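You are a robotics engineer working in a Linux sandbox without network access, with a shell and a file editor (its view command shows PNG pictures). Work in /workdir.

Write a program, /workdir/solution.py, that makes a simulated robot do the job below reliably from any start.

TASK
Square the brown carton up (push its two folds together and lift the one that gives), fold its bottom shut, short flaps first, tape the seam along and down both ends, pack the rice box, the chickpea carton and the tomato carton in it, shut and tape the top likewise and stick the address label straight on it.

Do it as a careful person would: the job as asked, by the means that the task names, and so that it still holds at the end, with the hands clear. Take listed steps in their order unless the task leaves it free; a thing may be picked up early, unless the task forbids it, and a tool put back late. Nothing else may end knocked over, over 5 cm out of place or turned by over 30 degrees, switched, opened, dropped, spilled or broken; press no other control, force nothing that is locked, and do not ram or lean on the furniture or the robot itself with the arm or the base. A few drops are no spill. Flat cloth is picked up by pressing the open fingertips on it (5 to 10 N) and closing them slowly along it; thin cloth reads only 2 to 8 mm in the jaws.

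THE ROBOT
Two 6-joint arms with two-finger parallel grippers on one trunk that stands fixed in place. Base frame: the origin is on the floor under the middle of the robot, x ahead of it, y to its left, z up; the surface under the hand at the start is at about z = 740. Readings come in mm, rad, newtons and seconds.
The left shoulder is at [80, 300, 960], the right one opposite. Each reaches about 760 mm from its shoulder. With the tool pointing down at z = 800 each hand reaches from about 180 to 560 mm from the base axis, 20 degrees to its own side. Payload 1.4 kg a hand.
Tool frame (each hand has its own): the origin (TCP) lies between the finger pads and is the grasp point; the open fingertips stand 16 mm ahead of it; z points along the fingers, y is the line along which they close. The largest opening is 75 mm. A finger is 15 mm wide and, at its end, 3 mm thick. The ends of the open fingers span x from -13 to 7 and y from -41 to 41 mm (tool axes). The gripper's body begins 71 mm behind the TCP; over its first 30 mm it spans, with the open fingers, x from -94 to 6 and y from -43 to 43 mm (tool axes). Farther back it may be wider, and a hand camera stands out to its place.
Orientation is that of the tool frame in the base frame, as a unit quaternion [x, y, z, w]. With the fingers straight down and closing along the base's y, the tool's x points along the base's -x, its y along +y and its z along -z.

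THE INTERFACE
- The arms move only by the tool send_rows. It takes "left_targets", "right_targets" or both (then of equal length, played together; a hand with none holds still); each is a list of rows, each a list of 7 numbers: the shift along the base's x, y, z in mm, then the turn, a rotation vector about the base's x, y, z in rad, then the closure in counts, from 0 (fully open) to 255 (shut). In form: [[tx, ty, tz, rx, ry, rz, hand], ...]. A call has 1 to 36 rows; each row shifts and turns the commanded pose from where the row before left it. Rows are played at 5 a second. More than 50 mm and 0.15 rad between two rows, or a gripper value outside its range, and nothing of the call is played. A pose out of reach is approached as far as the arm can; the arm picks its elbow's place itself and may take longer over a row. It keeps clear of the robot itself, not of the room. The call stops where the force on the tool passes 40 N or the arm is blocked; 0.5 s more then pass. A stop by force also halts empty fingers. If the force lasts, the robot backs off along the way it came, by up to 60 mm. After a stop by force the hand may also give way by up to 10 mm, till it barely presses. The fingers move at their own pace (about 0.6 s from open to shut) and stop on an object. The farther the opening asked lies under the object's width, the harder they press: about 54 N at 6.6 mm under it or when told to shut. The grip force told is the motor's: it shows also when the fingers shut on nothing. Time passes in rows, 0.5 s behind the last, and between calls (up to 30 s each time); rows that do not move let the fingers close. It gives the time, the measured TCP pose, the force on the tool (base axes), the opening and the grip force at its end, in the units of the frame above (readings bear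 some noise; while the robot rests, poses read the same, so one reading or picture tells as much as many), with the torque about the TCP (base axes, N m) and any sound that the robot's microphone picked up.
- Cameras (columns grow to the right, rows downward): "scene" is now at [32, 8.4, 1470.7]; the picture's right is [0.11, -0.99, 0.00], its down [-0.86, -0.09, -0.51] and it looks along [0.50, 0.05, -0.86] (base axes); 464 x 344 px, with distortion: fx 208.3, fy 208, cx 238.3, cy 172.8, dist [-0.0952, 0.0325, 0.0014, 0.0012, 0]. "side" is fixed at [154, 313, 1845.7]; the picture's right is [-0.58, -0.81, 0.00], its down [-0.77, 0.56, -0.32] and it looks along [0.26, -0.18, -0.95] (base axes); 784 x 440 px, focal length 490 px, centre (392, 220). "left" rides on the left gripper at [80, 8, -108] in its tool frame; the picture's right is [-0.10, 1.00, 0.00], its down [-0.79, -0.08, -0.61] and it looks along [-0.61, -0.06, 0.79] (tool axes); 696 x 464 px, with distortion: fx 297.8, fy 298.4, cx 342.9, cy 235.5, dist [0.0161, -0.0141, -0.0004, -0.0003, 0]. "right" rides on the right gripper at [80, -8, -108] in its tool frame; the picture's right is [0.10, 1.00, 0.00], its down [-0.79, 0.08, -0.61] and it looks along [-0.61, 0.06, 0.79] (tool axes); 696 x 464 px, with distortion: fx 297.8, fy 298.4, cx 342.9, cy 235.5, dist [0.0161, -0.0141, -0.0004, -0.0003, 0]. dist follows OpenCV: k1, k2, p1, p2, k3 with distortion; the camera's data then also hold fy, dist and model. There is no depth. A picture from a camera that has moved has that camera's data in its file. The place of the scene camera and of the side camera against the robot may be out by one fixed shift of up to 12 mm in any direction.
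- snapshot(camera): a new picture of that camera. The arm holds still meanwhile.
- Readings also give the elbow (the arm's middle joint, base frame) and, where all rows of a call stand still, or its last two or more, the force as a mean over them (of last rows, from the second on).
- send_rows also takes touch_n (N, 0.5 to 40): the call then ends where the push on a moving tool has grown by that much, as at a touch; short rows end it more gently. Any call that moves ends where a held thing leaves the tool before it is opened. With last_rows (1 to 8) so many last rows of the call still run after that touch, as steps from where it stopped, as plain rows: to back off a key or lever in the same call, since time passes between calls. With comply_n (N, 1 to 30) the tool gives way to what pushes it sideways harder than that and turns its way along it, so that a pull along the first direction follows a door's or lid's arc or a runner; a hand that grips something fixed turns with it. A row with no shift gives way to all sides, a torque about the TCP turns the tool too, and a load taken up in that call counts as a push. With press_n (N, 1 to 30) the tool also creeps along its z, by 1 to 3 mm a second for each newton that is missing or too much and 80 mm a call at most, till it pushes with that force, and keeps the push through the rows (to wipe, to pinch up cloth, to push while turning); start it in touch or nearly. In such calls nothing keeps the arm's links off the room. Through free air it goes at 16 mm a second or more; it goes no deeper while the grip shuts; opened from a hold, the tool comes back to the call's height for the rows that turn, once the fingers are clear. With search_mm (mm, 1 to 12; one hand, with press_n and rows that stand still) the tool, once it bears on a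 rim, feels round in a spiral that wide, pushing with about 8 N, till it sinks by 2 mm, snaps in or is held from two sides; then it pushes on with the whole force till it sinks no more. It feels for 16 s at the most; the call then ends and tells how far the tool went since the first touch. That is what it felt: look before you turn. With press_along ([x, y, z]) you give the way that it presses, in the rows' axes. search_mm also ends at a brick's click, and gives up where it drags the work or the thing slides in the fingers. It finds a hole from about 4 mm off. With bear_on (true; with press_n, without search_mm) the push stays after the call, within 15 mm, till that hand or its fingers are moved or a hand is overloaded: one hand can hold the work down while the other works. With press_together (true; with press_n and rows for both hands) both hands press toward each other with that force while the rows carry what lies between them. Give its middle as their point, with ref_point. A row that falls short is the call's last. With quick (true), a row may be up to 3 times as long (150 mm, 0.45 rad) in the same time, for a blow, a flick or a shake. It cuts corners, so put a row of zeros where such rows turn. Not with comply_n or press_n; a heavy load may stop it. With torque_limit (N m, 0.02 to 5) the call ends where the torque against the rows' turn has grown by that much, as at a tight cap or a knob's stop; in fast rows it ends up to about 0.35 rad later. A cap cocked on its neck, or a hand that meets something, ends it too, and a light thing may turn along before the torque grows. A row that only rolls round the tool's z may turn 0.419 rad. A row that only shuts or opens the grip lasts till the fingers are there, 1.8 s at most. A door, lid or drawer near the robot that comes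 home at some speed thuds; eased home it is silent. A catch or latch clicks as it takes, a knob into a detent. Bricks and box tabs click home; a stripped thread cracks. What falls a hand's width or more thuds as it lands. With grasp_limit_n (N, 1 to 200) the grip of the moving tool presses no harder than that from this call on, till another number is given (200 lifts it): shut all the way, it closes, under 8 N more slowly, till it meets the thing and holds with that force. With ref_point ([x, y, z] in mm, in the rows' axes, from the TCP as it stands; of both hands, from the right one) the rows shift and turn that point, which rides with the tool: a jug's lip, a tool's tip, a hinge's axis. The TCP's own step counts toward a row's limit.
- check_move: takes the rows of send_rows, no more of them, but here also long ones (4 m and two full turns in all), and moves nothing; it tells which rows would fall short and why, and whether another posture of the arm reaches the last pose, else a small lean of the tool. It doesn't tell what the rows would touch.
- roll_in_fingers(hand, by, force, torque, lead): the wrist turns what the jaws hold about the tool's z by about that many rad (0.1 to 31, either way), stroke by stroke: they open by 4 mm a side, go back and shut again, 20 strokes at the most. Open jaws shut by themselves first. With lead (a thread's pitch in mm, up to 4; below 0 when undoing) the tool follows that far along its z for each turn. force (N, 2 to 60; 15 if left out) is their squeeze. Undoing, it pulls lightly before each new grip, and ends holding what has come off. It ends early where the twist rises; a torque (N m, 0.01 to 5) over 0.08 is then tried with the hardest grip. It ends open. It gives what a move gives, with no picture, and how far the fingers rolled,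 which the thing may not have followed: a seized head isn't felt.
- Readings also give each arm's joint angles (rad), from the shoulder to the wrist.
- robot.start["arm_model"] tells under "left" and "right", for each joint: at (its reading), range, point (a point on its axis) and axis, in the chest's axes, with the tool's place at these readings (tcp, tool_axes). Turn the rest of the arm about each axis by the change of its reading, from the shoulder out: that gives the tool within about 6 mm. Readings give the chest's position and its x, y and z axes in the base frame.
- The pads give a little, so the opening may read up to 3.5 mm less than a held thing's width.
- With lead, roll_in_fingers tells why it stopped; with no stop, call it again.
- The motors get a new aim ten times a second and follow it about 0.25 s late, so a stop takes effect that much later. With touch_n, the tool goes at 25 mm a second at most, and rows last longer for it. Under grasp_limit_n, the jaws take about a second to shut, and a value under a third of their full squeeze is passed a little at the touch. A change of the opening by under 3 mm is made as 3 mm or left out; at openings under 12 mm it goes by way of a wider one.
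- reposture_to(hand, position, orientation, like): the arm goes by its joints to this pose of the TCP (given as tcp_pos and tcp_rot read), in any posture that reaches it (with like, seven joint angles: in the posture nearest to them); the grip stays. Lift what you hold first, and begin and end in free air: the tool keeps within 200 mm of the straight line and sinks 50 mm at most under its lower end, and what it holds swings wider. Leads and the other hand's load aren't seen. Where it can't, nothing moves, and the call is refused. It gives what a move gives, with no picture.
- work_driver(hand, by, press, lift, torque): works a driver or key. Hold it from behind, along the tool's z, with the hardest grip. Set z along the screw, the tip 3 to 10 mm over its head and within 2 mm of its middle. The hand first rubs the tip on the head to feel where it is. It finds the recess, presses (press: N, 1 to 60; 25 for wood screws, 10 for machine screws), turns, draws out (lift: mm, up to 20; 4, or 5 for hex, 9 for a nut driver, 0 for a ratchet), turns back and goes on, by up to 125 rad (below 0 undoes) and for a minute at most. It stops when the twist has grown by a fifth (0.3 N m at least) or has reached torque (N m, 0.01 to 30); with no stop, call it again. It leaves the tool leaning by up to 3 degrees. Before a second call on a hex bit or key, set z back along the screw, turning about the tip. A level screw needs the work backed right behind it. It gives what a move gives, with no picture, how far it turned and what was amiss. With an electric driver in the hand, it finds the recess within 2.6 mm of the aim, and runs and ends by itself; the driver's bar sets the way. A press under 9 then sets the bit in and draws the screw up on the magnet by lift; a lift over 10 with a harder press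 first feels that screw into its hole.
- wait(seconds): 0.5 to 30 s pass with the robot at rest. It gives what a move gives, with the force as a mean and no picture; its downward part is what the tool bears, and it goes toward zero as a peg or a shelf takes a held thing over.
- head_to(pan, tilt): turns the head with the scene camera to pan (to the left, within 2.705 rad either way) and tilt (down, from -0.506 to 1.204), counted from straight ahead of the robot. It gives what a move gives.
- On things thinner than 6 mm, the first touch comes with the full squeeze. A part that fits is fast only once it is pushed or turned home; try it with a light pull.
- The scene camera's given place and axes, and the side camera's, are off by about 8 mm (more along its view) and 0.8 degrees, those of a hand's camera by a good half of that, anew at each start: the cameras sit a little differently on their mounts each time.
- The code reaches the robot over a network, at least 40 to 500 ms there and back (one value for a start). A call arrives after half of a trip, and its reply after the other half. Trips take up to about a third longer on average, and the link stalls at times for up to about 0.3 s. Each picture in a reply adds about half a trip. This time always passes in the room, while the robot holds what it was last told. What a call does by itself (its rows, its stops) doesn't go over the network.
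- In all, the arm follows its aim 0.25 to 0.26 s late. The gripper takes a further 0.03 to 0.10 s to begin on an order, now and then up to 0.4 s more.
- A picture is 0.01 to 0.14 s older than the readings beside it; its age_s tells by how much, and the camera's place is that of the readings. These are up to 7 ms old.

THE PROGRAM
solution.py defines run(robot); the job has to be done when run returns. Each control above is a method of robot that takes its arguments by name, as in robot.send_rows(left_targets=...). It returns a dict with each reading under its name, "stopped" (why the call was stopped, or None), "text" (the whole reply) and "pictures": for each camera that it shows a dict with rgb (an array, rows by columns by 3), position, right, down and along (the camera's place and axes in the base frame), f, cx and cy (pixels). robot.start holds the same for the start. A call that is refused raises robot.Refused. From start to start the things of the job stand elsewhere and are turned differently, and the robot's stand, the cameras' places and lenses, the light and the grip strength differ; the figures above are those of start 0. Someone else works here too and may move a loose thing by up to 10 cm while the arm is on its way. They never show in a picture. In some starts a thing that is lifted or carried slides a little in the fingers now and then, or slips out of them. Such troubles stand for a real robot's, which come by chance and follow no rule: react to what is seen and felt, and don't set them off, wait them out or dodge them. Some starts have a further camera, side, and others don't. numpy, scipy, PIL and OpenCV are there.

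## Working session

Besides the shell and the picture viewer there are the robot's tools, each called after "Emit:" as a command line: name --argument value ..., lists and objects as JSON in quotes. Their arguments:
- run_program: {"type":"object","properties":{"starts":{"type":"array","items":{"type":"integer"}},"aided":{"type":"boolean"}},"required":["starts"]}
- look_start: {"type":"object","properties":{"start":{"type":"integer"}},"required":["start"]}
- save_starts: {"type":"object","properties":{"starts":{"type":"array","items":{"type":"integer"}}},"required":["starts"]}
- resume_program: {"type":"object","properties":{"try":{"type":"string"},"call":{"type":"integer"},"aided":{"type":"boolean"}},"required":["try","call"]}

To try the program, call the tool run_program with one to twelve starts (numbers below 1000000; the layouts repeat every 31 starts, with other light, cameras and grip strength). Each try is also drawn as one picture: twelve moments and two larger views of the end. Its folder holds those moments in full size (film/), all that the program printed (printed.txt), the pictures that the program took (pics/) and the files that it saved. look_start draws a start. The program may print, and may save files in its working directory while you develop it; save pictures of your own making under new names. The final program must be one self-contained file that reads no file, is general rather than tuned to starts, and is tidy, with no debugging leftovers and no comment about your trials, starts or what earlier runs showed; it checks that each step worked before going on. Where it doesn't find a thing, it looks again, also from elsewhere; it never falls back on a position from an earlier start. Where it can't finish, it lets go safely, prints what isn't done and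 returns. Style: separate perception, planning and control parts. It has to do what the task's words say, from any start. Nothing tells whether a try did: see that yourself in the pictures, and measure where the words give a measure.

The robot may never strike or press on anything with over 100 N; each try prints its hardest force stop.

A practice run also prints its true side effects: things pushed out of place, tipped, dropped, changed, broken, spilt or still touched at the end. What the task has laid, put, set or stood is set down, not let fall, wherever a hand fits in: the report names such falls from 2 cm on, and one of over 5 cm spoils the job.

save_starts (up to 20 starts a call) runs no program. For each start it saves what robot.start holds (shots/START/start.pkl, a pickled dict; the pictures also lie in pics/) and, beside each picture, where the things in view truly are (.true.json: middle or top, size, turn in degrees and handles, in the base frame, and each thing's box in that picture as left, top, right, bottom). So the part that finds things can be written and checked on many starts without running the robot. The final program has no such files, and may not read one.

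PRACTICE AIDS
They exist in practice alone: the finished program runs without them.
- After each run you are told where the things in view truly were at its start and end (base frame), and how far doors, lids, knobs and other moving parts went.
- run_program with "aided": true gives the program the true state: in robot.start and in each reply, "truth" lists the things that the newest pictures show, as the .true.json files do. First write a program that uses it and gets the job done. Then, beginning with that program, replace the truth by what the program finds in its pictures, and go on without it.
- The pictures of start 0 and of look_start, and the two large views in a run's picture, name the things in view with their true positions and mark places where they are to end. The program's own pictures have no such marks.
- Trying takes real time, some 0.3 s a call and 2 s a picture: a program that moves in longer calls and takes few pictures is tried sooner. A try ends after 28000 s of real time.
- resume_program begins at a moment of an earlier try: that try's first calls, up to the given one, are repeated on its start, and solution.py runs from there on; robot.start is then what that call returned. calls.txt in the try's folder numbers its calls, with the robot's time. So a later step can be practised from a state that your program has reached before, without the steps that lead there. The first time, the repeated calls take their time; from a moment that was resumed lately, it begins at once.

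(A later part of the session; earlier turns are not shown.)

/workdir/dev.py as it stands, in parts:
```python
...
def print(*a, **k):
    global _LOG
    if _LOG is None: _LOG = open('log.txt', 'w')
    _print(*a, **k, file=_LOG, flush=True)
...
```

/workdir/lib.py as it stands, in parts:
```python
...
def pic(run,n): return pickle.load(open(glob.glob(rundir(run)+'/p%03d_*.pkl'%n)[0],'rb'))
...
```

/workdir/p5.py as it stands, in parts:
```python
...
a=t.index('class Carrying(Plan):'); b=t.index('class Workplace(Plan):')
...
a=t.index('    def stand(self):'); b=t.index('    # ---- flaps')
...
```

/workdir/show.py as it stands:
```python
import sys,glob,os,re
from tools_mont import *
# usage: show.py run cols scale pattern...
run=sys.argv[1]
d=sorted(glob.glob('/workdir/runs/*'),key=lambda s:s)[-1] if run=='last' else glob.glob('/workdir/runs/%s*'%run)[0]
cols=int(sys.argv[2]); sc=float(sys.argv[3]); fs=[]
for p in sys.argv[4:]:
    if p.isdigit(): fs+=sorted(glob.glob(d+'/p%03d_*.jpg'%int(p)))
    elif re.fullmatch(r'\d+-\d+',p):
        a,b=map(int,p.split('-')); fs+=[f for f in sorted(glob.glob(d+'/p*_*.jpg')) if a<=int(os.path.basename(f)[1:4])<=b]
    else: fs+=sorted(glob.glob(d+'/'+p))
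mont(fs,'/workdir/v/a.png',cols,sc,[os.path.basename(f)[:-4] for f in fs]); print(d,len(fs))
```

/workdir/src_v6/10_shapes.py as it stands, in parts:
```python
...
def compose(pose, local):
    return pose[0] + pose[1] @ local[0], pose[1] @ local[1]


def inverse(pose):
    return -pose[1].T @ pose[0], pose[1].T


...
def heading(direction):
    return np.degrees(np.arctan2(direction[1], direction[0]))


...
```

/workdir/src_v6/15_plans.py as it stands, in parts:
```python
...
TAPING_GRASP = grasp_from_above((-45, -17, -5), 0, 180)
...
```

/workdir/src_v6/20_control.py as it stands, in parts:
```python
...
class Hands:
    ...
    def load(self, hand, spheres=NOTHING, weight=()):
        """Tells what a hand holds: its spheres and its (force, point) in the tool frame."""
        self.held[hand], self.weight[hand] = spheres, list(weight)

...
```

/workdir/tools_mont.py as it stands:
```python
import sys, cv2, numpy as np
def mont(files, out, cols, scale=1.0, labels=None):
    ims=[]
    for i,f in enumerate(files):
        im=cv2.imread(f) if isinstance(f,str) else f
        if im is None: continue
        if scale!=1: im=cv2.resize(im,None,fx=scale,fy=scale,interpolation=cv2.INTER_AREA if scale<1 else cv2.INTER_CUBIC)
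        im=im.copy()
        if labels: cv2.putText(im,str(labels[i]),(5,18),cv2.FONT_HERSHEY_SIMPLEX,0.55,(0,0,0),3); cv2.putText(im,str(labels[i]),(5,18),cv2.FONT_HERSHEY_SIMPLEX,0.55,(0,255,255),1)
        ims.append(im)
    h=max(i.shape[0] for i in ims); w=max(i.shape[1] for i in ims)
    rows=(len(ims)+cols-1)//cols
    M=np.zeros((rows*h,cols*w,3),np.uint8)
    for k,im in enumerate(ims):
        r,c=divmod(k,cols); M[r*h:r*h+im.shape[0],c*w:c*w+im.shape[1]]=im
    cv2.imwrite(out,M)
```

```bash
cd /workdir && awk '/^=== MARK 172/{f=1} /^=== MARK 240/{f=0} f' runs/073_start148/log.txt | grep -v picture | cut -c1-190 | sed -n '14,100p'; awk '/^=== MARK 411/{f=1} f' runs/073_start148/log.txt | grep -v picture | cut -c1-170 | sed -n '110,116p'; grep -n -B8 -A1 "parted" runs/073_start148/log.txt | tail -22 | cut -c1-170
```

```text
183 t349.1 | r [515 -407 964] e[-3.  2.5 -15.1] r[1 4 0] F[0 0 -2] o21.8 
     roller [-209.3    0.1 -156.4] off [ 0.  0. 10.]
184 t351.6 | r [512 -405 910] e[0. 0. 0.] r[0 0 0] F[0 0 -2] o21.8 TOUCH2r
     roller [-202.1    1.4 -191.3] off [ 0.  0. 10.]
     ROLLER seen [-196.1    5.9 -175.8] 0.79 true [-191.3    9.4 -174. ] carton off [-1.5 -5.7] -0.6
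186 t354.8 | r [506 -384 1118] e[-0.6  0.3 -13.4] r[-1 3 0] F[0 -1 -6] o21.8 
     roller [-187.2    3.3   11.6] off [-6.  -4.5 -5.5]
187 t360.1 | l [446 -50 1018] e[-0.5 0.8 -0.2] r[0 0 0] F[-2 1 -1] o74.9 
188 t363.2 | l [435 -37 924] e[15.7 -16.  18.9] r[-5 -4 -1] F[0 1 9] o74.4 
189 t364.4 | l [428 -27 912] e[21.1 -25.1 27.6] r[-7 -6 -1] F[-1 2 18] o74.6 
190 t365.4 | l [428 -27 911] e[21.3 -24.8 28.2] r[-7 -6 -1] F[-1 2 20] o74.4 
191 t366.6 | r [502 -361 1108] e[-1.  0.6 -15.2] r[-1 3 0] F[1 -1 -5] o21.8 
     roller [-163.9    2.5    0.7] off [-6.  -4.5 -5.5]
     ROLLER seen [-165.4   -0.5    0.7] 1.15 true [-160.9    5.7   -0.5] carton off [-1.5 -5.8] -0.7
193 t368.6 | r [505 -359 1048] e[-2.2  0.2 -14.1] r[-1 3 0] F[0 0 -3] o21.8 
     roller [-164.6    2.5  -58.6] off [-4.5 -1.5 -5.5]
194 t370.2 | r [500 -332 1049] e[-1.5 -1.8 -14.5] r[-2 3 0] F[0 -1 -4] o21.8 
     roller [-139.2    3.4  -58.2] off [-4.5 -1.5 -5.5]
195 t371.9 | r [494 -314 1039] e[4.7 -21.8 -7. ] r[-8 -1 -5] F[-1 -5 -4] o21.8 
     roller [-133.7    1.1  -56.9] off [-4.5 -1.5 -5.5]
196 t375.1 | r [493 -312 1088] e[5.5 -21.9 -8.4] r[-9 -1 -5] F[1 -7 -5] o21.8 heard: rip, rip
     roller [-134.1    1.4   -9.7] off [-2.7 -1.5 -5.5]
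197 t376.9 | r [500 -332 1106] e[-0.2 -2.3 -14.2] r[-2 3 -1] F[0 0 -4] o21.8 
     roller [-139.7    2.5    0.1] off [-2.7 -1.5 -5.5]
198 t379.1 | r [497 -317 1132] e[0.1  0.5 -14.1] r[-2 3 0] F[1 -1 -3] o21.8 
     roller [-123.     4.1   25.6] off [-2.7 -1.5 -5.5]
199 t381.8 | r [492 -312 1083] e[3.4 0.4 22.7] r[1 -4 0] F[-2 -2 6] o21.8 heard: rip
     roller [-122.2    2.6   11.4] off [-2.7 -1.5 -5.5]
     ROLLER seen [-122.2    5.6   12. ] 1.29 true [-118.2   13.6   12.7] carton off [-1.8 -9.9] -0.7
201 t386.0 | r [466 -190 1095] e[6.2 -1.9 30.7] r[0 -6 0] F[0 -1 5] o21.8 heard: rip, rip
     roller [-58.1   4.5  15.5] off [-2.7 -4.5 -6.1]
   peek [-1.8 -9.9] -0.4 tilt 90 bbf=90 btf=-2 bw=92 fbf=90 ftf=3 lbf=93 ltf=0 lw=87 rbf=94
203 t388.1 | l [446 -51 999] e[0.3 -1.1 -0.7] r[0 0 0] F[2 -2 1] o74.9 
204 t393.1 | l [230 520 990] e[0.8 0.3 -0.2] r[0 0 0] F[1 0 0] o74.9 
205 t396.9 | r [439 -12 1053] e[2.7 -0.4 13.8] r[-7 -3 1] F[-2 -1 5] o21.8 
     roller [-39.2   7.4  19.1] off [-2.7 -4.5 -6.1]
206 t397.9 | r [439 -12 1053] e[2.5 -0.2 13.8] r[-7 -3 1] F[-1 -1 4] o21.8 
     roller [-38.9   7.3  19.1] off [-2.7 -4.5 -6.1]
     ROLLER seen [-40.4   8.8  12. ] 1.22 true [-39.6  10.9  13.2] carton off [-1.5 -5.8] -0.4
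208 t400.1 | r [429  43 1062] e[2.8 -5.2 6.6] r[-7 -1 0] F[0 -2 3] o21.8 heard: rip
     roller [11.5  2.5 13.4] off [-1.2 -6.   1. ]
209 t401.1 | r [429  43 1062] e[2.8 -5.2 6.6] r[-7 -1 0] F[0 -1 3] o21.8 
     roller [11.5  2.5 13.4] off [-1.2 -6.   1. ]
     ROLLER seen [10.   2.5 12. ] 1.3 true [11.3  6.1 13. ] carton off [-1.5 -5.8] -0.4
211 t404.4 | r [415 126 1007] e[2.4 -4.5 4.9] r[-11 -1  0] F[-1 -2 3] o21.8 heard: rip
     roller [59.3  2.1 13.1] off [ 0.3 -6.   2.4]
212 t405.4 | r [415 126 1007] e[2.5 -4.4 5. ] r[-11 -1  0] F[-1 -2 3] o21.8 
     roller [59.4  2.4 13.2] off [ 0.3 -6.   2.4]
     ROLLER seen [59.4  3.9 12. ] 1.35 true [59.6  4.4 12.4] carton off [-1.5 -5.8] -0.4
214 t408.2 | r [403 182 940] e[2.7 -2.2 6.1] r[-12  0  0] F[-1 -2 3] o21.8 heard: rip, rip
     roller [105.9   3.   13.2] off [ 0.3 -7.5  3.6]
215 t409.2 | r [403 182 940] e[2.7 -2.2 6.1] r[-12  0  0] F[0 -1 4] o21.8 
     roller [105.9   3.   13.2] off [ 0.3 -7.5  3.6]
     ROLLER seen [102.9   6.   12. ] 1.2 true [104.2   5.6  10.8] carton off [-1.5 -5.9] -0.5
217 t416.6 | l [512 -133 975] e[-0.7 -1.4 3.4] r[0 0 0] F[-3 2 0] o0.0 
218 t419.7 | l [479 -101 890] e[29.1 -27.9 40.7] r[-8 -10 -2] F[0 1 15] o0.0 
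219 t420.8 | r [398 192 942] e[2.3 -1.3 5.9] r[-12 -1  0] F[0 -3 4] o21.8 
     roller [114.9   3.2  11.6] off [  3.3 -10.5   4.8]
220 t423.2 | r [393 222 940] e[1.8 -2.2 -3.8] r[-1 1 0] F[0 -1 -3] o21.8 
     roller [144.9   2.8  -7.4] off [  3.3 -10.5   4.8]
221 t424.4 | r [396 205 940] e[0.7 2.3 -5.4] r[-2 1 1] F[0 4 -4] o21.8 
     roller [131.5   6.2  -8.5] off [  3.3 -10.5   4.8]
222 t425.6 | r [398 193 938] e[0.8 10. -2.3] r[0 1 4] F[-1 4 -4] o21.8 heard: rip
     roller [127.4  -3.   -6.9] off [  3.3 -10.5   4.8]
223 t426.9 | r [399 185 938] e[-1. 13.6 -4.7] r[-1 1 5] F[-1 7 -5] o21.8 
     roller [131.1  -1.6  -8.2] off [ -4.7 -10.5   4.8]
224 t428.5 | r [401 174 931] e[-1.3 18. -1.9] r[0 0 6] F[-3 8 -4] o21.8 
     roller [131.2   3.  -37.6] off [ -9.2 -10.5   4.8]
   NO RIP
225 t430.7 | r [401 167 930] e[-1.4 22.3 -2.5] r[0 1 7] F[-4 8 -4] o21.8 
     roller [127.7  -0.4 -34.4] off [ -9.2 -10.5   4.8]
226 t432.5 | r [401 174 911] e[-1. 15.1 1.1] r[1 0 5] F[-2 8 -4] o21.8 
     roller [129.    0.4 -57.4] off [ -9.2 -10.5   4.8]
227 t434.2 | r [397 202 934] e[1.9 -2.5 -5.3] r[-1 0 0] F[-1 -1 -3] o21.8 
     roller [140.9   2.5 -47.9] off [ -9.2 -10.5   4.8]
228 t436.0 | l [512 -133 975] e[-0.5 0.4 -1.8] r[0 0 0] F[-2 2 -1] o0.0 
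229 t442.4 | l [230 520 990] e[1. 0.5 1. ] r[0 0 0] F[0 0 0] o0.0 
230 t445.7 | r [414 102 1201] e[1.8 -0.7 -7.7] r[-3 1 0] F[0 1 -5] o21.8 heard: snap
   cut:  snap
231 t454.0 | r [519 -631 922] e[-7.5 -0.5 -5. ] r[-1 2 0] F[-2 3 -5] o21.8 
232 t455.9 | r [436 -661 835] e[-7.4 -2. -4.4] r[-1 2 0] F[-2 4 -5] o21.8 
233 t457.3 | r [436 -661 782] e[-5.8 -1.9 -5.2] r[-1 2 0] F[1 0 -4] o21.8 
234 t458.9 | r [428 -665 762] e[0. 0. 0.] r[0 0 0] F[0 2 -1] o21.8 TOUCH1r
   rests -2.2999929919217266
235 t460.7 | r [428 -665 762] e[0.8 0. 0.4] r[0 0 0] F[-2 1 0] o59.8 
236 t462.1 | r [430 -664 839] e[1.2 0.7 0. ] r[0 0 0] F[-2 3 0] o59.8 
237 t468.0 | r [230 -520 990] e[1. 0.1 0.3] r[0 0 0] F[0 0 1] o59.8 
     roller [-129.1    7.2  -49.1] off [-7.5 -3.  -5.3]
496 t938.8 | r [481 -316 1007] e[4.2 -22.3 -3.1] r[-8 -1 -6] F[0 -6 -4] o21.8 heard: rip, rip
     roller [-134.9    8.6   -2.4] off [-1.1 -3.  -5.3]
497 t940.7 | r [486 -337 1024] e[-0.1 -1.3 -8.8] r[-1 1 0] F[0 0 -5] o21.8 
     roller [-134.5    9.1    8.4] off [-1.1 -3.  -5.3]
498 t942.9 | r [485 -321 1050] e[-0.2 -1. -9.9] r[-1 2 0] F[1 0 -4] o21.8 
     roller [-123.1   10.1   31. ] off [-1.1 -3.  -5.3]
567-     roller [-164.2    4.   -56.8] off [-6.  -3.  -6.5]
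568-446 t834.1 | r [487 -339 965] e[-2.1 -0.6 -15. ] r[-1 3 1] F[0 0 -4] o21.8 
569-     roller [-136.2    3.6  -57.9] off [-6.  -3.  -6.5]
570-447 t835.7 | r [481 -321 957] e[2.3 -19.4 -7.3] r[-8 0 -4] F[0 -6 -3] o21.8 heard: rip
571-     roller [-130.3    0.4  -55.1] off [-6.  -3.  -6.5]
572-448 t839.0 | r [481 -316 1006] e[3.4 -22.3 -8.3] r[-9 0 -5] F[0 -6 -3] o21.8 heard: snap, rip, rip
573-     roller [-134.7    2.3   -7.5] off [-0.8 -3.  -6.5]
574-449 t840.7 | r [490 -378 1127] e[-6.4 21.2 -25.5] r[8 7 4] F[0 0 -5] o21.8 heard: snap
575:!!! Failure('the tape has parted')
576-450 t842.5 | l [457 -40 907] e[-0.1 -1.2 -0.2] r[0 0 0] F[2 -2 -1] o74.9 
```

```bash
cd /workdir && ls runs/073_start148 | grep -v -E "^p[0-9]|^state" ; ls runs/073_start148/film; ls runs/073_start148 | grep -E "^p4.*jpg" | tr '\n' ' '
```

```text
calls.txt
film
film.png
log.txt
pics
printed.txt
reads.pkl
solution.py
00_149s.png
01_269s.png
02_494s.png
03_543s.png
04_589s.png
05_692s.png
06_736s.png
07_792s.png
08_867s.png
09_916s.png
10_998s.png
11_1054s.png
p402_scene.jpg p404_scene.jpg p408_scene.jpg p411_scene.jpg p414_scene.jpg p422_scene.jpg p425_scene.jpg p426_scene.jpg p428_right.jpg p430_right.jpg p437_scene.jpg p444_scene.jpg p459_scene.jpg p461_right.jpg p463_right.jpg p473_scene.jpg p474_scene.jpg p476_right.jpg p478_right.jpg p485_scene.jpg p492_scene.jpg # notes (dev only)
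```

```bash
cd /workdir && tail -12 runs/073_start148/log.txt | cut -c1-400; echo; tail -5 runs/073_start148/calls.txt | cut -c1-300; cat runs/073_start148/printed.txt | tail -5 | cut -c1-600; python3 show.py 073_start148 2 2 444 492 2>&1 | tail -1
```

```text
    self.first_half()
    ~~~~~~~~~~~~~~~^^
  File "solution.py", line 2355, in first_half
    self.feel(2, (corner, r, nose, self.TOP))
    ~~~~~~~~~^^^^^^^^^^^^^^^^^^^^^^^^^^^^^^^^
  File "solution.py", line 2305, in feel
    if self.correct(axis, *step[:2]) < 8:
       ~~~~~~~~~~~~^^^^^^^^^^^^^^^^^
  File "solution.py", line 2298, in correct
    raise Failure("the roller is not on the carton")
<run_path>.Failure: the roller is not on the carton


547 1045.2 s send_rows
548 1047.1 s send_rows
549 1049.3 s send_rows
550 1051.9 s send_rows
551 1053.8 s send_rows
/workdir/runs/073_start148 2
```

View /workdir/runs/073_start148/film.png

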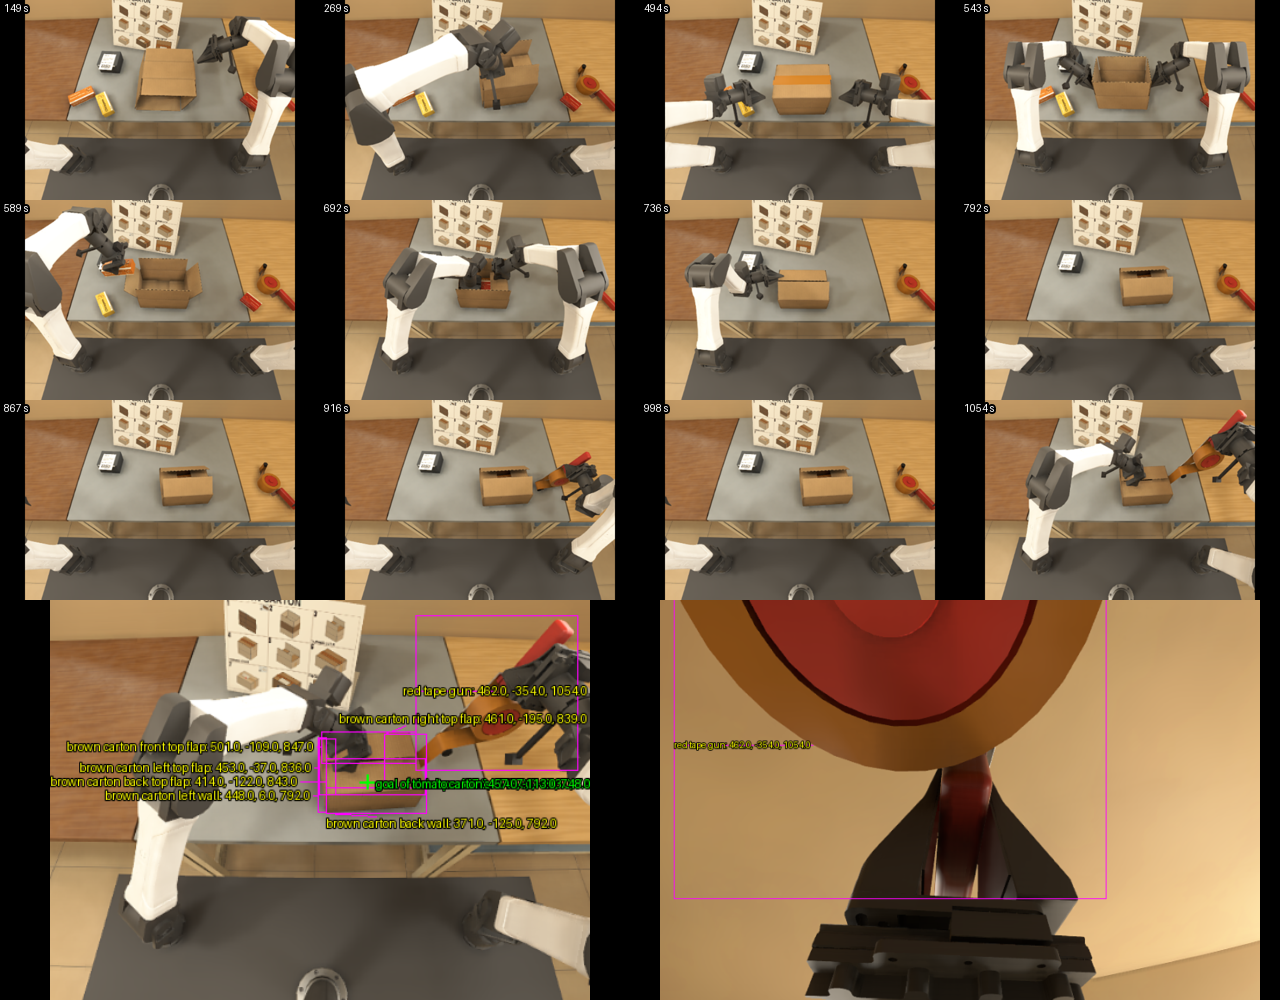

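```bash
cd /workdir && awk '/^496 t/{f=1} f' runs/073_start148/log.txt | grep -v picture | cut -c1-190 | sed -n '1,14p'; echo ...; awk '/^53[5-9] t/{f=1} f' runs/073_start148/log.txt | grep -v picture | cut -c1-190 | sed -n '1,34p'
```

```text
496 t938.8 | r [481 -316 1007] e[4.2 -22.3 -3.1] r[-8 -1 -6] F[0 -6 -4] o21.8 heard: rip, rip
     roller [-134.9    8.6   -2.4] off [-1.1 -3.  -5.3]
497 t940.7 | r [486 -337 1024] e[-0.1 -1.3 -8.8] r[-1 1 0] F[0 0 -5] o21.8 
     roller [-134.5    9.1    8.4] off [-1.1 -3.  -5.3]
498 t942.9 | r [485 -321 1050] e[-0.2 -1. -9.9] r[-1 2 0] F[1 0 -4] o21.8 
     roller [-123.1   10.1   31. ] off [-1.1 -3.  -5.3]
499 t945.5 | r [477 -316 998] e[-1.5 -7.1 -5. ] r[-3 1 -1] F[1 -2 -4] o21.8 
     roller [-138.7  -20.1  -21.4] off [-1.1 -3.  -5.3]
500 t947.2 | r [482 -353 1124] e[-5.  6.2 -23.8] r[3 5 1] F[0 0 -6] o21.8 
!!! Failure('the roller is not on the carton')
501 t949.1 | l [456 -40 906] e[0.8 -1.5 -0.9] r[0 0 0] F[-2 0 -1] o74.9 
502 t950.3 | r [460 -349 1157] e[-3.6  5.8 -23.5] r[3 5 1] F[1 -1 -4] o21.8 heard: snap
503 t955.6 | r [444 -660 835] e[-6.7 -1.7 -4.7] r[-1 2 0] F[2 -2 -4] o21.8 
504 t957.3 | r [444 -660 782] e[-7.1 -2.9 -7.7] r[-1 2 0] F[2 -2 -6] o21.8 
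...
535 t1022.1 | r [494 -413 915] e[0. 0. 0.] r[0 0 0] F[0 1 -1] o21.8 right OUT: row 2 (row 2: joint 4 at its end; short by 15.0 mm and 0.0 rad)
     roller [-210.8    3.  -107. ] off [ 0.  0. 10.]
     ROLLER seen [-204.8    9.   -92.5] 1.11 true [-202.6   11.6  -90.7] carton off [-0.6 -4.5] -0.1
537 t1024.6 | r [487 -390 1036] e[-0.1 0.8 -6.4] r[0 2 0] F[-1 0 -5] o21.8 
     roller [-186.2    8.8   19.5] off [-6.  -6.  -4.5]
538 t1030.0 | l [456 -52 934] e[-0.6 -1.2 0.7] r[0 0 0] F[-2 0 0] o74.9 
539 t1033.0 | l [445 -39 842] e[14.4 -14.3 16.6] r[-5 -4 -1] F[1 2 14] o74.6 
540 t1034.3 | l [438 -29 830] e[20.4 -23.1 25.9] r[-7 -5 -2] F[0 3 20] o74.6 
541 t1035.3 | l [438 -29 828] e[19.8 -22.8 26.8] r[-7 -5 -2] F[0 3 21] o74.6 
542 t1036.6 | r [486 -367 1027] e[-0.9 1.3 -9.1] r[0 2 1] F[0 -1 -4] o21.8 
     roller [-161.9    7.7    7.9] off [-6.  -6.  -4.5]
     ROLLER seen [-163.4    6.2    7.9] 0.93 true [-162.1    8.6    8.2] carton off [-0.6 -4.2] -0.1
544 t1038.6 | r [487 -366 966] e[-0.3 0.8 -8.3] r[0 2 0] F[0 0 -4] o21.8 
     roller [-162.9    9.6  -52. ] off [-4.5 -4.5 -4.5]
545 t1040.4 | r [485 -338 967] e[-0.8 -0.8 -9.2] r[-1 2 0] F[0 -1 -3] o21.8 
     roller [-136.7    9.1  -52.1] off [-4.5 -4.5 -4.5]
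546 t1042.0 | r [480 -320 959] e[3.7 -19.7 -1.8] r[-8 -1 -5] F[0 -6 -5] o21.8 heard: rip
     roller [-131.6    6.3  -49.9] off [-4.5 -4.5 -4.5]
547 t1045.2 | r [479 -316 1008] e[3.9 -22.2 -2.4] r[-8 -1 -5] F[1 -7 -6] o21.8 heard: rip, rip
     roller [-134.8    7.5   -1.8] off [-0.6 -4.5 -4.5]
548 t1047.1 | r [484 -336 1025] e[-0.1 -1.6 -8.3] r[-1 2 0] F[1 1 -5] o21.8 
     roller [-135.5    8.4    8.5] off [-0.6 -4.5 -4.5]
549 t1049.3 | r [483 -321 1051] e[-0.2 -0.8 -9.3] r[-1 2 1] F[1 0 -4] o21.8 
     roller [-122.8    9.1   31.6] off [-0.6 -4.5 -4.5]
550 t1051.9 | r [476 -315 999] e[-1.1 -6.4 -4.1] r[-3 1 -1] F[1 -3 -3] o21.8 
     roller [-139.4  -20.   -21. ] off [-0.6 -4.5 -4.5]
551 t1053.8 | r [481 -352 1126] e[-5.3  5.5 -24.3] r[3 6 1] F[0 0 -5] o21.8 
!!! Failure('the roller is not on the carton')
!!! me); J.persist(step, tries)
                      ~~~~~~~~~^^^^^^^^^^^^^
  File "solution.py", line 1746, in persist
    return step()
  File "solution.py", line 2201, in tape
    strip.run()
```

```bash
cd /workdir && ls runs/073_start148 | grep -E "^p[23].*jpg" | tr '\n' ' '; cat show.py | head -30; python3 - <<'E'
import cv2,glob,numpy as np
ims=[]
for n in (238,240,242):
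    f=glob.glob('runs/073_start148/p%03d_scene.jpg'%n)
    if f: ims.append(cv2.resize(cv2.imread(f[0])[70:190,200:340],None,fx=4,fy=4,interpolation=cv2.INTER_CUBIC))
cv2.imwrite('v/a.png',np.hstack(ims))
E
```

```text
p200_scene.jpg p202_scene.jpg p207_scene.jpg p210_scene.jpg p213_scene.jpg p216_scene.jpg p238_scene.jpg p239_scene.jpg p240_scene.jpg p243_scene.jpg p252_scene.jpg p255_scene.jpg p259_scene.jpg p261_scene.jpg p263_scene.jpg p265_scene.jpg p267_scene.jpg p270_scene.jpg p273_scene.jpg p281_scene.jpg p284_scene.jpg p288_scene.jpg p290_scene.jpg p292_scene.jpg p294_scene.jpg p296_scene.jpg p298_scene.jpg p300_scene.jpg p302_scene.jpg p305_scene.jpg p310_scene.jpg p311_scene.jpg p312_scene.jpg p314_left.jpg p316_left.jpg p321_scene.jpg p328_left.jpg p330_scene.jpg p331_scene.jpg p333_left.jpg p335_left.jpg p340_scene.jpg p347_left.jpg p349_scene.jpg p350_scene.jpg p352_right.jpg p354_right.jpg p359_scene.jpg p366_right.jpg p370_scene.jpg p376_scene.jpg p381_scene.jpg p386_scene.jpg p390_scene.jpg p392_scene.jpg p395_scene.jpg p397_scene.jpg import sys,glob,os,re
from tools_mont import *
# usage: show.py run cols scale pattern...
run=sys.argv[1]
d=sorted(glob.glob('/workdir/runs/*'),key=lambda s:s)[-1] if run=='last' else glob.glob('/workdir/runs/%s*'%run)[0]
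cols=int(sys.argv[2]); sc=float(sys.argv[3]); fs=[]
for p in sys.argv[4:]:
    if p.isdigit(): fs+=sorted(glob.glob(d+'/p%03d_*.jpg'%int(p)))
    elif re.fullmatch(r'\d+-\d+',p):
        a,b=map(int,p.split('-')); fs+=[f for f in sorted(glob.glob(d+'/p*_*.jpg')) if a<=int(os.path.basename(f)[1:4])<=b]
    else: fs+=sorted(glob.glob(d+'/'+p))
mont(fs,'/workdir/v/a.png',cols,sc,[os.path.basename(f)[:-4] for f in fs]); print(d,len(fs))
```

View /workdir/v/a.png

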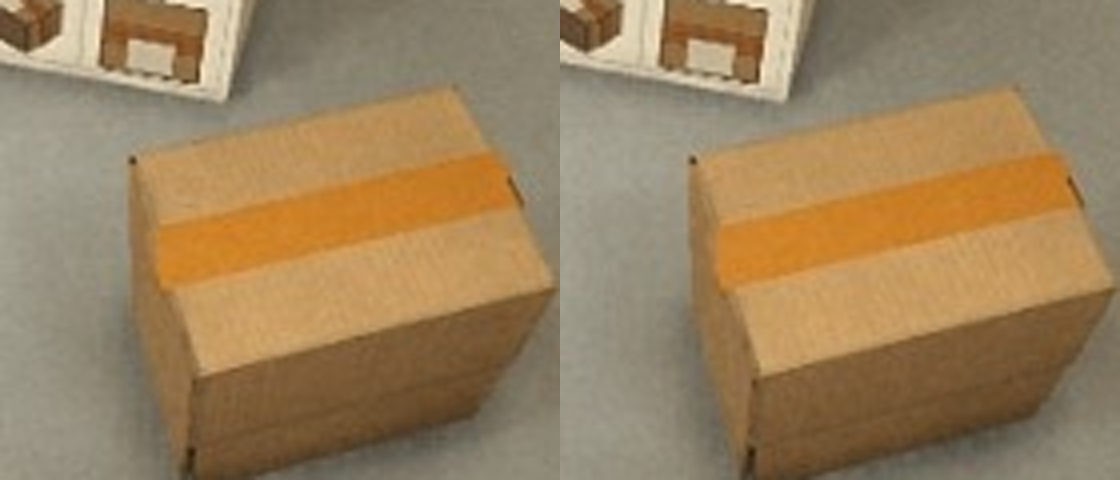

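```bash
cd /workdir && for d in runs/0{45,53,57,58,6,7}*; do f=$d/log.txt; [ -f $f ] || continue; if grep -q "cut:" $f; then echo "== $d"; grep -v picture $f | grep -B24 "cut:" | grep -E "\| r|roller|NO RIP|cut" | tail -17 | sed -E 's/^[0-9]+ t[0-9. ]+\| r \[[^]]*\] //; s/o21.[0-9]//; s/ off .*//' | tr '\n' ' ' | sed -E 's/ +/ /g; s/ e\[/\n e[/g' | cut -c1-150; echo; grep -A16 "cut:" $f | grep "C=" | head -1 | cut -c1-60; fi; done
```

```text
== runs/069_start124
e[0.9 -3. -8.2] r[-1 0 0] F[1 3 -6] roller [125.2 1.9 -12.8]
 e[0.3 -2.3 -5.4] r[0 0 1] F[0 -1 -3] roller [114.5 -16.2 -7.2]
 e[-1.9 6.9 -7.4] r[0 0 4] F[-1 6 -6] heard: rip roller [122.8 -6.5 -7.7]
 e[-2.2 13. -7.3] r[-1 0 5] F[-3 9 -5] roller [128.6 -1.3 -7. ]
 e[-3. 19.4 -5.2] r[0 0 7] F[-2 10 -4] roller [129.1 4.7 -37.9]
 e[-1.8 18. -3.9] r[-1 0 7] F[-3 9 -3] roller [118.2 -4.1 -28.6] NO RIP
 e[-0.2 -4.1 -5.7] r[-1 0 0] F[-1 -1 -4] roller [139.4 -0.1 -50.9]
 e[-1.1 -2.8 -10.5] r[-2 0 0] F[0 0 -5] cut: 

   C=0 tip 90 [ 443.3 -149.3] 109.4   (4094 0.86 0.82) (3986
== runs/069_start126
 roller [106.9 -1.6 11.5]
 e[-0.7 -4.1 5.2] r[-11 0 0] F[0 -1 4] o22.0 roller [106.9 -1.6 11.5]
 e[0.2 -2.3 4.7] r[-12 0 0] F[0 -3 4] o22.0 roller [116.5 0.5 11.4]
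 e[0.1 0.2 -5.9] r[0 1 1] F[-1 -2 -4] o22.0 roller [145.8 2.1 -12.2]
 e[-2.3 6.4 -5.4] r[0 1 3] F[0 7 -4] o22.0 heard: rip roller [134.8 6.8 -13.8]
 e[-2. 14.5 -4.6] r[3 0 5] F[-2 3 -4] o22.0 roller [128.7 -1.8 -9.2]
 e[-3.6 20.5 -3.7] r[4 0 6] F[-2 10 -5] o22.0 heard: rip roller [129.6 -0.1 -43.7]
 e[-1.6 -0. -4.4] r[0 1 1] F[1 3 -5] o22.0 roller [143.1 0.7 -50.3]
 e[0.7 0.8 -8.4] r[-3 1 1] F[0 0 -5] o22.0 heard: snap cut: snap 

   C=0 tip 90 [ 465.1 -120.9] 102.4   (4586 0.84 0.80) (4441
== runs/073_start148
e[0.7 2.3 -5.4] r[-2 1 1] F[0 4 -4] roller [131.5 6.2 -8.5]
 e[0.8 10. -2.3] r[0 1 4] F[-1 4 -4] heard: rip roller [127.4 -3. -6.9]
 e[-1. 13.6 -4.7] r[-1 1 5] F[-1 7 -5] roller [131.1 -1.6 -8.2]
 e[-1.3 18. -1.9] r[0 0 6] F[-3 8 -4] roller [131.2 3. -37.6] NO RIP
 e[-1.4 22.3 -2.5] r[0 1 7] F[-4 8 -4] roller [127.7 -0.4 -34.4]
 e[-1. 15.1 1.1] r[1 0 5] F[-2 8 -4] roller [129. 0.4 -57.4]
 e[1.9 -2.5 -5.3] r[-1 0 0] F[-1 -1 -3] roller [140.9 2.5 -47.9]
 e[1.8 -0.7 -7.7] r[-3 1 0] F[0 1 -5] heard: snap cut: snap 

   C=0 tip 90 [ 449.5 -127.9] 106.5   (6902 0.82 0.85) (6737
```

```bash
cd /workdir && cat lib.py; cat src/05_camera.py | sed -n 1,60p; python3 - <<'E'
from lib import *
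import pickle
for run,ns in (('073_start148',(214,222,224)),('069_start126',None),('069_start124',None)):
    L=pickle.load(open('runs/%s/reads.pkl'%run,'rb'))
    txt=open('runs/%s/log.txt'%run).read().split('\n')
    i=[k for k,l in enumerate(txt) if 'cut:' in l][0]
    nums=[int(l[:3]) for l in txt[i-30:i] if l[:3].strip().isdigit() and '| r' in l][-9:]
    for n,o,aim,cl in L:
        if n in nums:
            R=Rot.from_quat(o['right_tcp_rot']).as_matrix(); g=compose((np.array(o['right_tcp_pos']),R),inverse(TAPING_GRASP))
            u=g[1][:,0]; w=g[1][:,2]
            print(run,n,'nose %.0f'%np.degrees(np.arctan2(np.hypot(u[0],u[1]),-u[2])),'axis heading %.0f'%heading(-w),'axis pitch %.0f'%np.degrees(np.arcsin(-w[2])), np.round(o['right_joint angles'],2))
E
```

```text
import glob,pickle,json,sys,os
for f in sorted(glob.glob('/workdir/src/*.py')): exec(compile(open(f).read(),f,'exec'))
from tools_mont import mont
np.set_printoptions(precision=1,suppress=True,linewidth=200)
def start(i): return pickle.load(open(f'/workdir/shots/{i}/start.pkl','rb'))
def truth(i):
    T={}
    for f in glob.glob(f'/workdir/shots/{i}/pics/*.true.json'):
        for t in json.load(open(f))['things']: T[t['name']]=t
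    return T
def rundir(run): return sorted(glob.glob('/workdir/runs/*'))[-1] if run=='last' else glob.glob('/workdir/runs/%s*'%run)[0]
def pic(run,n): return pickle.load(open(glob.glob(rundir(run)+'/p%03d_*.pkl'%n)[0],'rb'))
def plots(series,cols=3,w=330,h=230,out='/workdir/v/a.png'):
    """series: list of (title, [(x,y),...])"""
    rows=(len(series)+cols-1)//cols; im=np.full((rows*h,cols*w,3),255,np.uint8)
    C=[(200,0,0),(0,0,220),(0,150,0),(0,140,220),(150,0,150),(0,0,0)]
    for k,(t,xs) in enumerate(series):
        X=np.concatenate([x for x,y in xs]);Y=np.concatenate([y for x,y in xs]); x0,x1,y0,y1=X.min(),X.max()+1e-9,Y.min(),Y.max()+1e-9
        ox,oy=(k%cols)*w,(k//cols)*h
        P=lambda x,y:(int(ox+10+(x-x0)/(x1-x0)*(w-20)),int(oy+h-10-(y-y0)/(y1-y0)*(h-35)))
        cv2.rectangle(im,P(x0,y0),P(x1,y1),(180,180,180))
        if x0<0<x1: cv2.line(im,P(0,y0),P(0,y1),(200,200,200))
        if y0<0<y1: cv2.line(im,P(x0,0),P(x1,0),(200,200,200))
        for j,(x,y) in enumerate(xs):
            for u,v in zip(x,y): cv2.circle(im,P(u,v),2,C[j%6],-1)
        cv2.putText(im,'%s x[%.3g,%.3g] y[%.3g,%.3g]'%(t,x0,x1,y0,y1),(ox+5,oy+15),0,0.42,(0,0,0))
    cv2.imwrite(out,im)
def true_room(T):
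    room=Room()
    for n in ITEMS:
        room.poses[n]=(np.array(T[n]['centre']),turn(EZ,T[n]['yaw']))
    if 'red tape gun' in T: room.poses[GUN]=(np.array(T['red tape gun']['centre']),turn(EZ,T['red tape gun']['yaw']))
    l=T['address label']; Rl=turn(EZ,l['yaw']); room.poses[FEEDER]=(np.array(l['centre']),Rl)
    room.carton=Carton(T['brown carton']['centre'],T['brown carton']['yaw']+180,flat=True)
    room.edge=min(room.parts(n)[0].moved(room.poses[n]).corners()[:,0].min() for n in ITEMS)
    return room


# ---------------------------------------------------------------- perception: pictures and outlines

class View:
    """One picture, freed of its distortion, with its camera's place. error: how the camera truly sits on its mount."""

    def __init__(self, pic, zoom, error=np.zeros(6)):
        lens = np.array([[pic["f"], 0, pic["cx"]], [0, pic.get("fy", pic["f"]), pic["cy"]], [0, 0, 1.0]])
        self.size = tuple(int(n * zoom * 1.1) for n in pic["rgb"].shape[1::-1])
        self.focal, self.middle = pic["f"] * zoom, np.array(self.size) / 2
        ideal = np.array([[self.focal, 0, self.middle[0]], [0, self.focal, self.middle[1]], [0, 0, 1.0]])
        maps = cv2.initUndistortRectifyMap(lens, np.array(pic.get("dist", np.zeros(5)), float), None, ideal, self.size, cv2.CV_32FC1)
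        self.rgb = cv2.remap(pic["rgb"].astype(np.float32), *maps, cv2.INTER_LINEAR, borderMode=cv2.BORDER_REPLICATE)
        self.inside = cv2.remap(np.ones(pic["rgb"].shape[:2], np.float32), *maps, cv2.INTER_LINEAR) > 0.99
        self.told = np.array(pic["position"], float), Rot.from_matrix(
            np.column_stack([pic["right"], pic["down"], pic["along"]])).as_matrix()
        self.origin, self.axes = compose(self.told, pose_of(error))

    def project(self, points):
        """Pixels of base-frame points (any leading shape)."""
        c = (np.asarray(points, float) - self.origin) @ self.axes
        return c[..., :2] / np.maximum(c[..., 2:], 10.0) * self.focal + self.middle

    def pixels(self):
        return np.dstack(np.meshgrid(*map(np.arange, self.size)))

    def on_level(self, pixels, height):
        """Where the pixels' rays come to that height."""
        d = (np.asarray(pixels, float) - self.middle) / self.focal @ self.axes.T[:2] + self.axes[:, 2]
        return self.origin + d * (height - self.origin[2]) / d[..., 2:]

    def sample(self, image, points):
        return lookup(image, self.project(points))

    def mask(self, solids):
        """1 where these solids show; each is given by the points of its convex hull."""
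        mask = np.zeros(self.size[::-1], np.uint8)
        for solid in solids:
            cv2.fillConvexPoly(mask, cv2.convexHull(np.round(self.project(solid) * 8).astype(np.int32)), 1, shift=3)
        return mask

    def covered(self, spheres, margin):
        """Where these spheres may show."""
        mask, depths = np.zeros(self.size[::-1], np.uint8), (spheres[:, :3] - self.origin) @ self.axes[:, 2]
        for pixel, radius, depth in zip(self.project(spheres[:, :3]), spheres[:, 3] + margin, depths):
            if depth > 30:
                slant = np.hypot(1, np.linalg.norm(pixel - self.middle) / self.focal)
                cv2.circle(mask, tuple(int(x) for x in pixel), int(radius / depth * self.focal * min(slant, 1.5)), 1, -1)
        return mask > 0


def lookup(image, pixels):
    pixels = np.asarray(pixels, np.float32)
    return cv2.remap(image, pixels[..., 0], pixels[..., 1], cv2.INTER_LINEAR)


def grid(origin, row_step, column_step, rows, columns):
    r, c = np.mgrid[:rows, :columns]
    return np.asarray(origin, float) + r[..., None] * row_step + c[..., None] * column_step
073_start148 220 nose 97 axis heading 10 axis pitch -0 [ 1.3  1.2  0.   1.1 -0.8  2.7 -1.7]
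073_start148 221 nose 97 axis heading 11 axis pitch -0 [ 1.3  1.1  0.   1.3 -0.8  2.6 -1.7]
073_start148 222 nose 97 axis heading 8 axis pitch -0 [ 1.3  1.1  0.   1.2 -0.8  2.7 -1.7]
073_start148 223 nose 97 axis heading 9 axis pitch -1 [ 1.3  1.1  0.   1.3 -0.8  2.7 -1.7]
073_start148 224 nose 90 axis heading 10 axis pitch -1 [ 1.2  1.1  0.   1.4 -0.8  2.6 -1.6]
073_start148 225 nose 91 axis heading 10 axis pitch -1 [ 1.2  1.1  0.   1.4 -0.8  2.6 -1.6]
073_start148 226 nose 89 axis heading 10 axis pitch -0 [ 1.2  1.1  0.   1.3 -0.9  2.6 -1.5]
073_start148 227 nose 87 axis heading 10 axis pitch 0 [ 1.2  1.1  0.   1.3 -0.8  2.6 -1.5]
073_start148 230 nose 22 axis heading 10 axis pitch 0 [ 1.1  0.3  0.   1.4 -0.2  2.5 -0.4]
069_start126 192 nose 88 axis heading 4 axis pitch -0 [ 1.2  1.1  0.   1.1 -0.6  2.6 -1.5]
069_start126 193 nose 88 axis heading 4 axis pitch -0 [ 1.2  1.1  0.   1.1 -0.6  2.6 -1.5]
069_start126 197 nose 88 axis heading 5 axis pitch -0 [ 1.2  1.2  0.   1.  -0.6  2.6 -1.5]
069_start126 198 nose 84 axis heading 5 axis pitch -0 [ 1.2  1.3  0.   0.7 -0.5  2.7 -1.5]
069_start126 199 nose 83 axis heading 7 axis pitch 0 [ 1.2  1.2  0.   0.9 -0.6  2.6 -1.5]
069_start126 200 nose 85 axis heading 5 axis pitch -0 [ 1.2  1.2  0.   0.9 -0.5  2.7 -1.5]
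069_start126 201 nose 77 axis heading 6 axis pitch -1 [ 1.2  1.1  0.   1.1 -0.6  2.6 -1.3]
069_start126 202 nose 73 axis heading 5 axis pitch 0 [ 1.2  1.2  0.   1.  -0.6  2.6 -1.3]
069_start126 205 nose 22 axis heading 5 axis pitch 1 [ 1.1  0.6  0.   1.1 -0.1  2.5 -0.4]
069_start124 214 nose 91 axis heading 12 axis pitch 0 [ 1.3  1.2  0.   1.2 -0.8  2.7 -1.6]
069_start124 215 nose 91 axis heading 11 axis pitch 0 [ 1.3  1.1  0.   1.3 -0.9  2.7 -1.6]
069_start124 216 nose 92 axis heading 6 axis pitch -0 [ 1.3  1.1  0.   1.2 -0.8  2.8 -1.6]
069_start124 217 nose 93 axis heading 10 axis pitch -0 [ 1.3  1.1  0.   1.4 -0.9  2.7 -1.6]
069_start124 218 nose 93 axis heading 11 axis pitch -0 [ 1.3  1.1  0.   1.5 -0.9  2.7 -1.6]
069_start124 219 nose 85 axis heading 13 axis pitch -1 [ 1.3  1.   0.   1.6 -1.   2.6 -1.5]
069_start124 220 nose 88 axis heading 10 axis pitch -1 [ 1.3  1.   0.   1.6 -1.   2.7 -1.5]
069_start124 221 nose 80 axis heading 11 axis pitch 0 [ 1.3  1.   0.   1.5 -1.   2.6 -1.4]
069_start124 224 nose 21 axis heading 11 axis pitch 1 [ 1.1  0.2  0.   1.6 -0.3  2.5 -0.4]
```

```bash
cd /workdir && python3 - <<'E'
from lib import *
ims=[]
p=pic('073_start148',216); ims.append(cv2.resize(p['pic']['rgb'][60:200,130:330,::-1],None,fx=3.2,fy=3.2,interpolation=cv2.INTER_CUBIC))
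for n in range(206,218):
    f=glob.glob('runs/069_start126/p%03d_scene.jpg'%n)
    if f: ims.append(cv2.resize(cv2.imread(f[0])[60:200,160:360],None,fx=3.2,fy=3.2,interpolation=cv2.INTER_CUBIC)); break
p=pic('073_start148',430); a=p['pic']['rgb'][::-1,::-1,::-1]; 
row2=np.hstack([cv2.resize(a,(640,448)),cv2.resize(pic('073_start148',428)['pic']['rgb'][::-1,::-1,::-1],(640,448))])
cv2.imwrite('v/a.png',np.vstack([np.hstack(ims),row2]))
E
ls runs/073_start148/pics | head -3; ls runs/073_start148/pics | grep -c side
```

```text
106_scene.json
106_scene.png
110_scene.json
0
```

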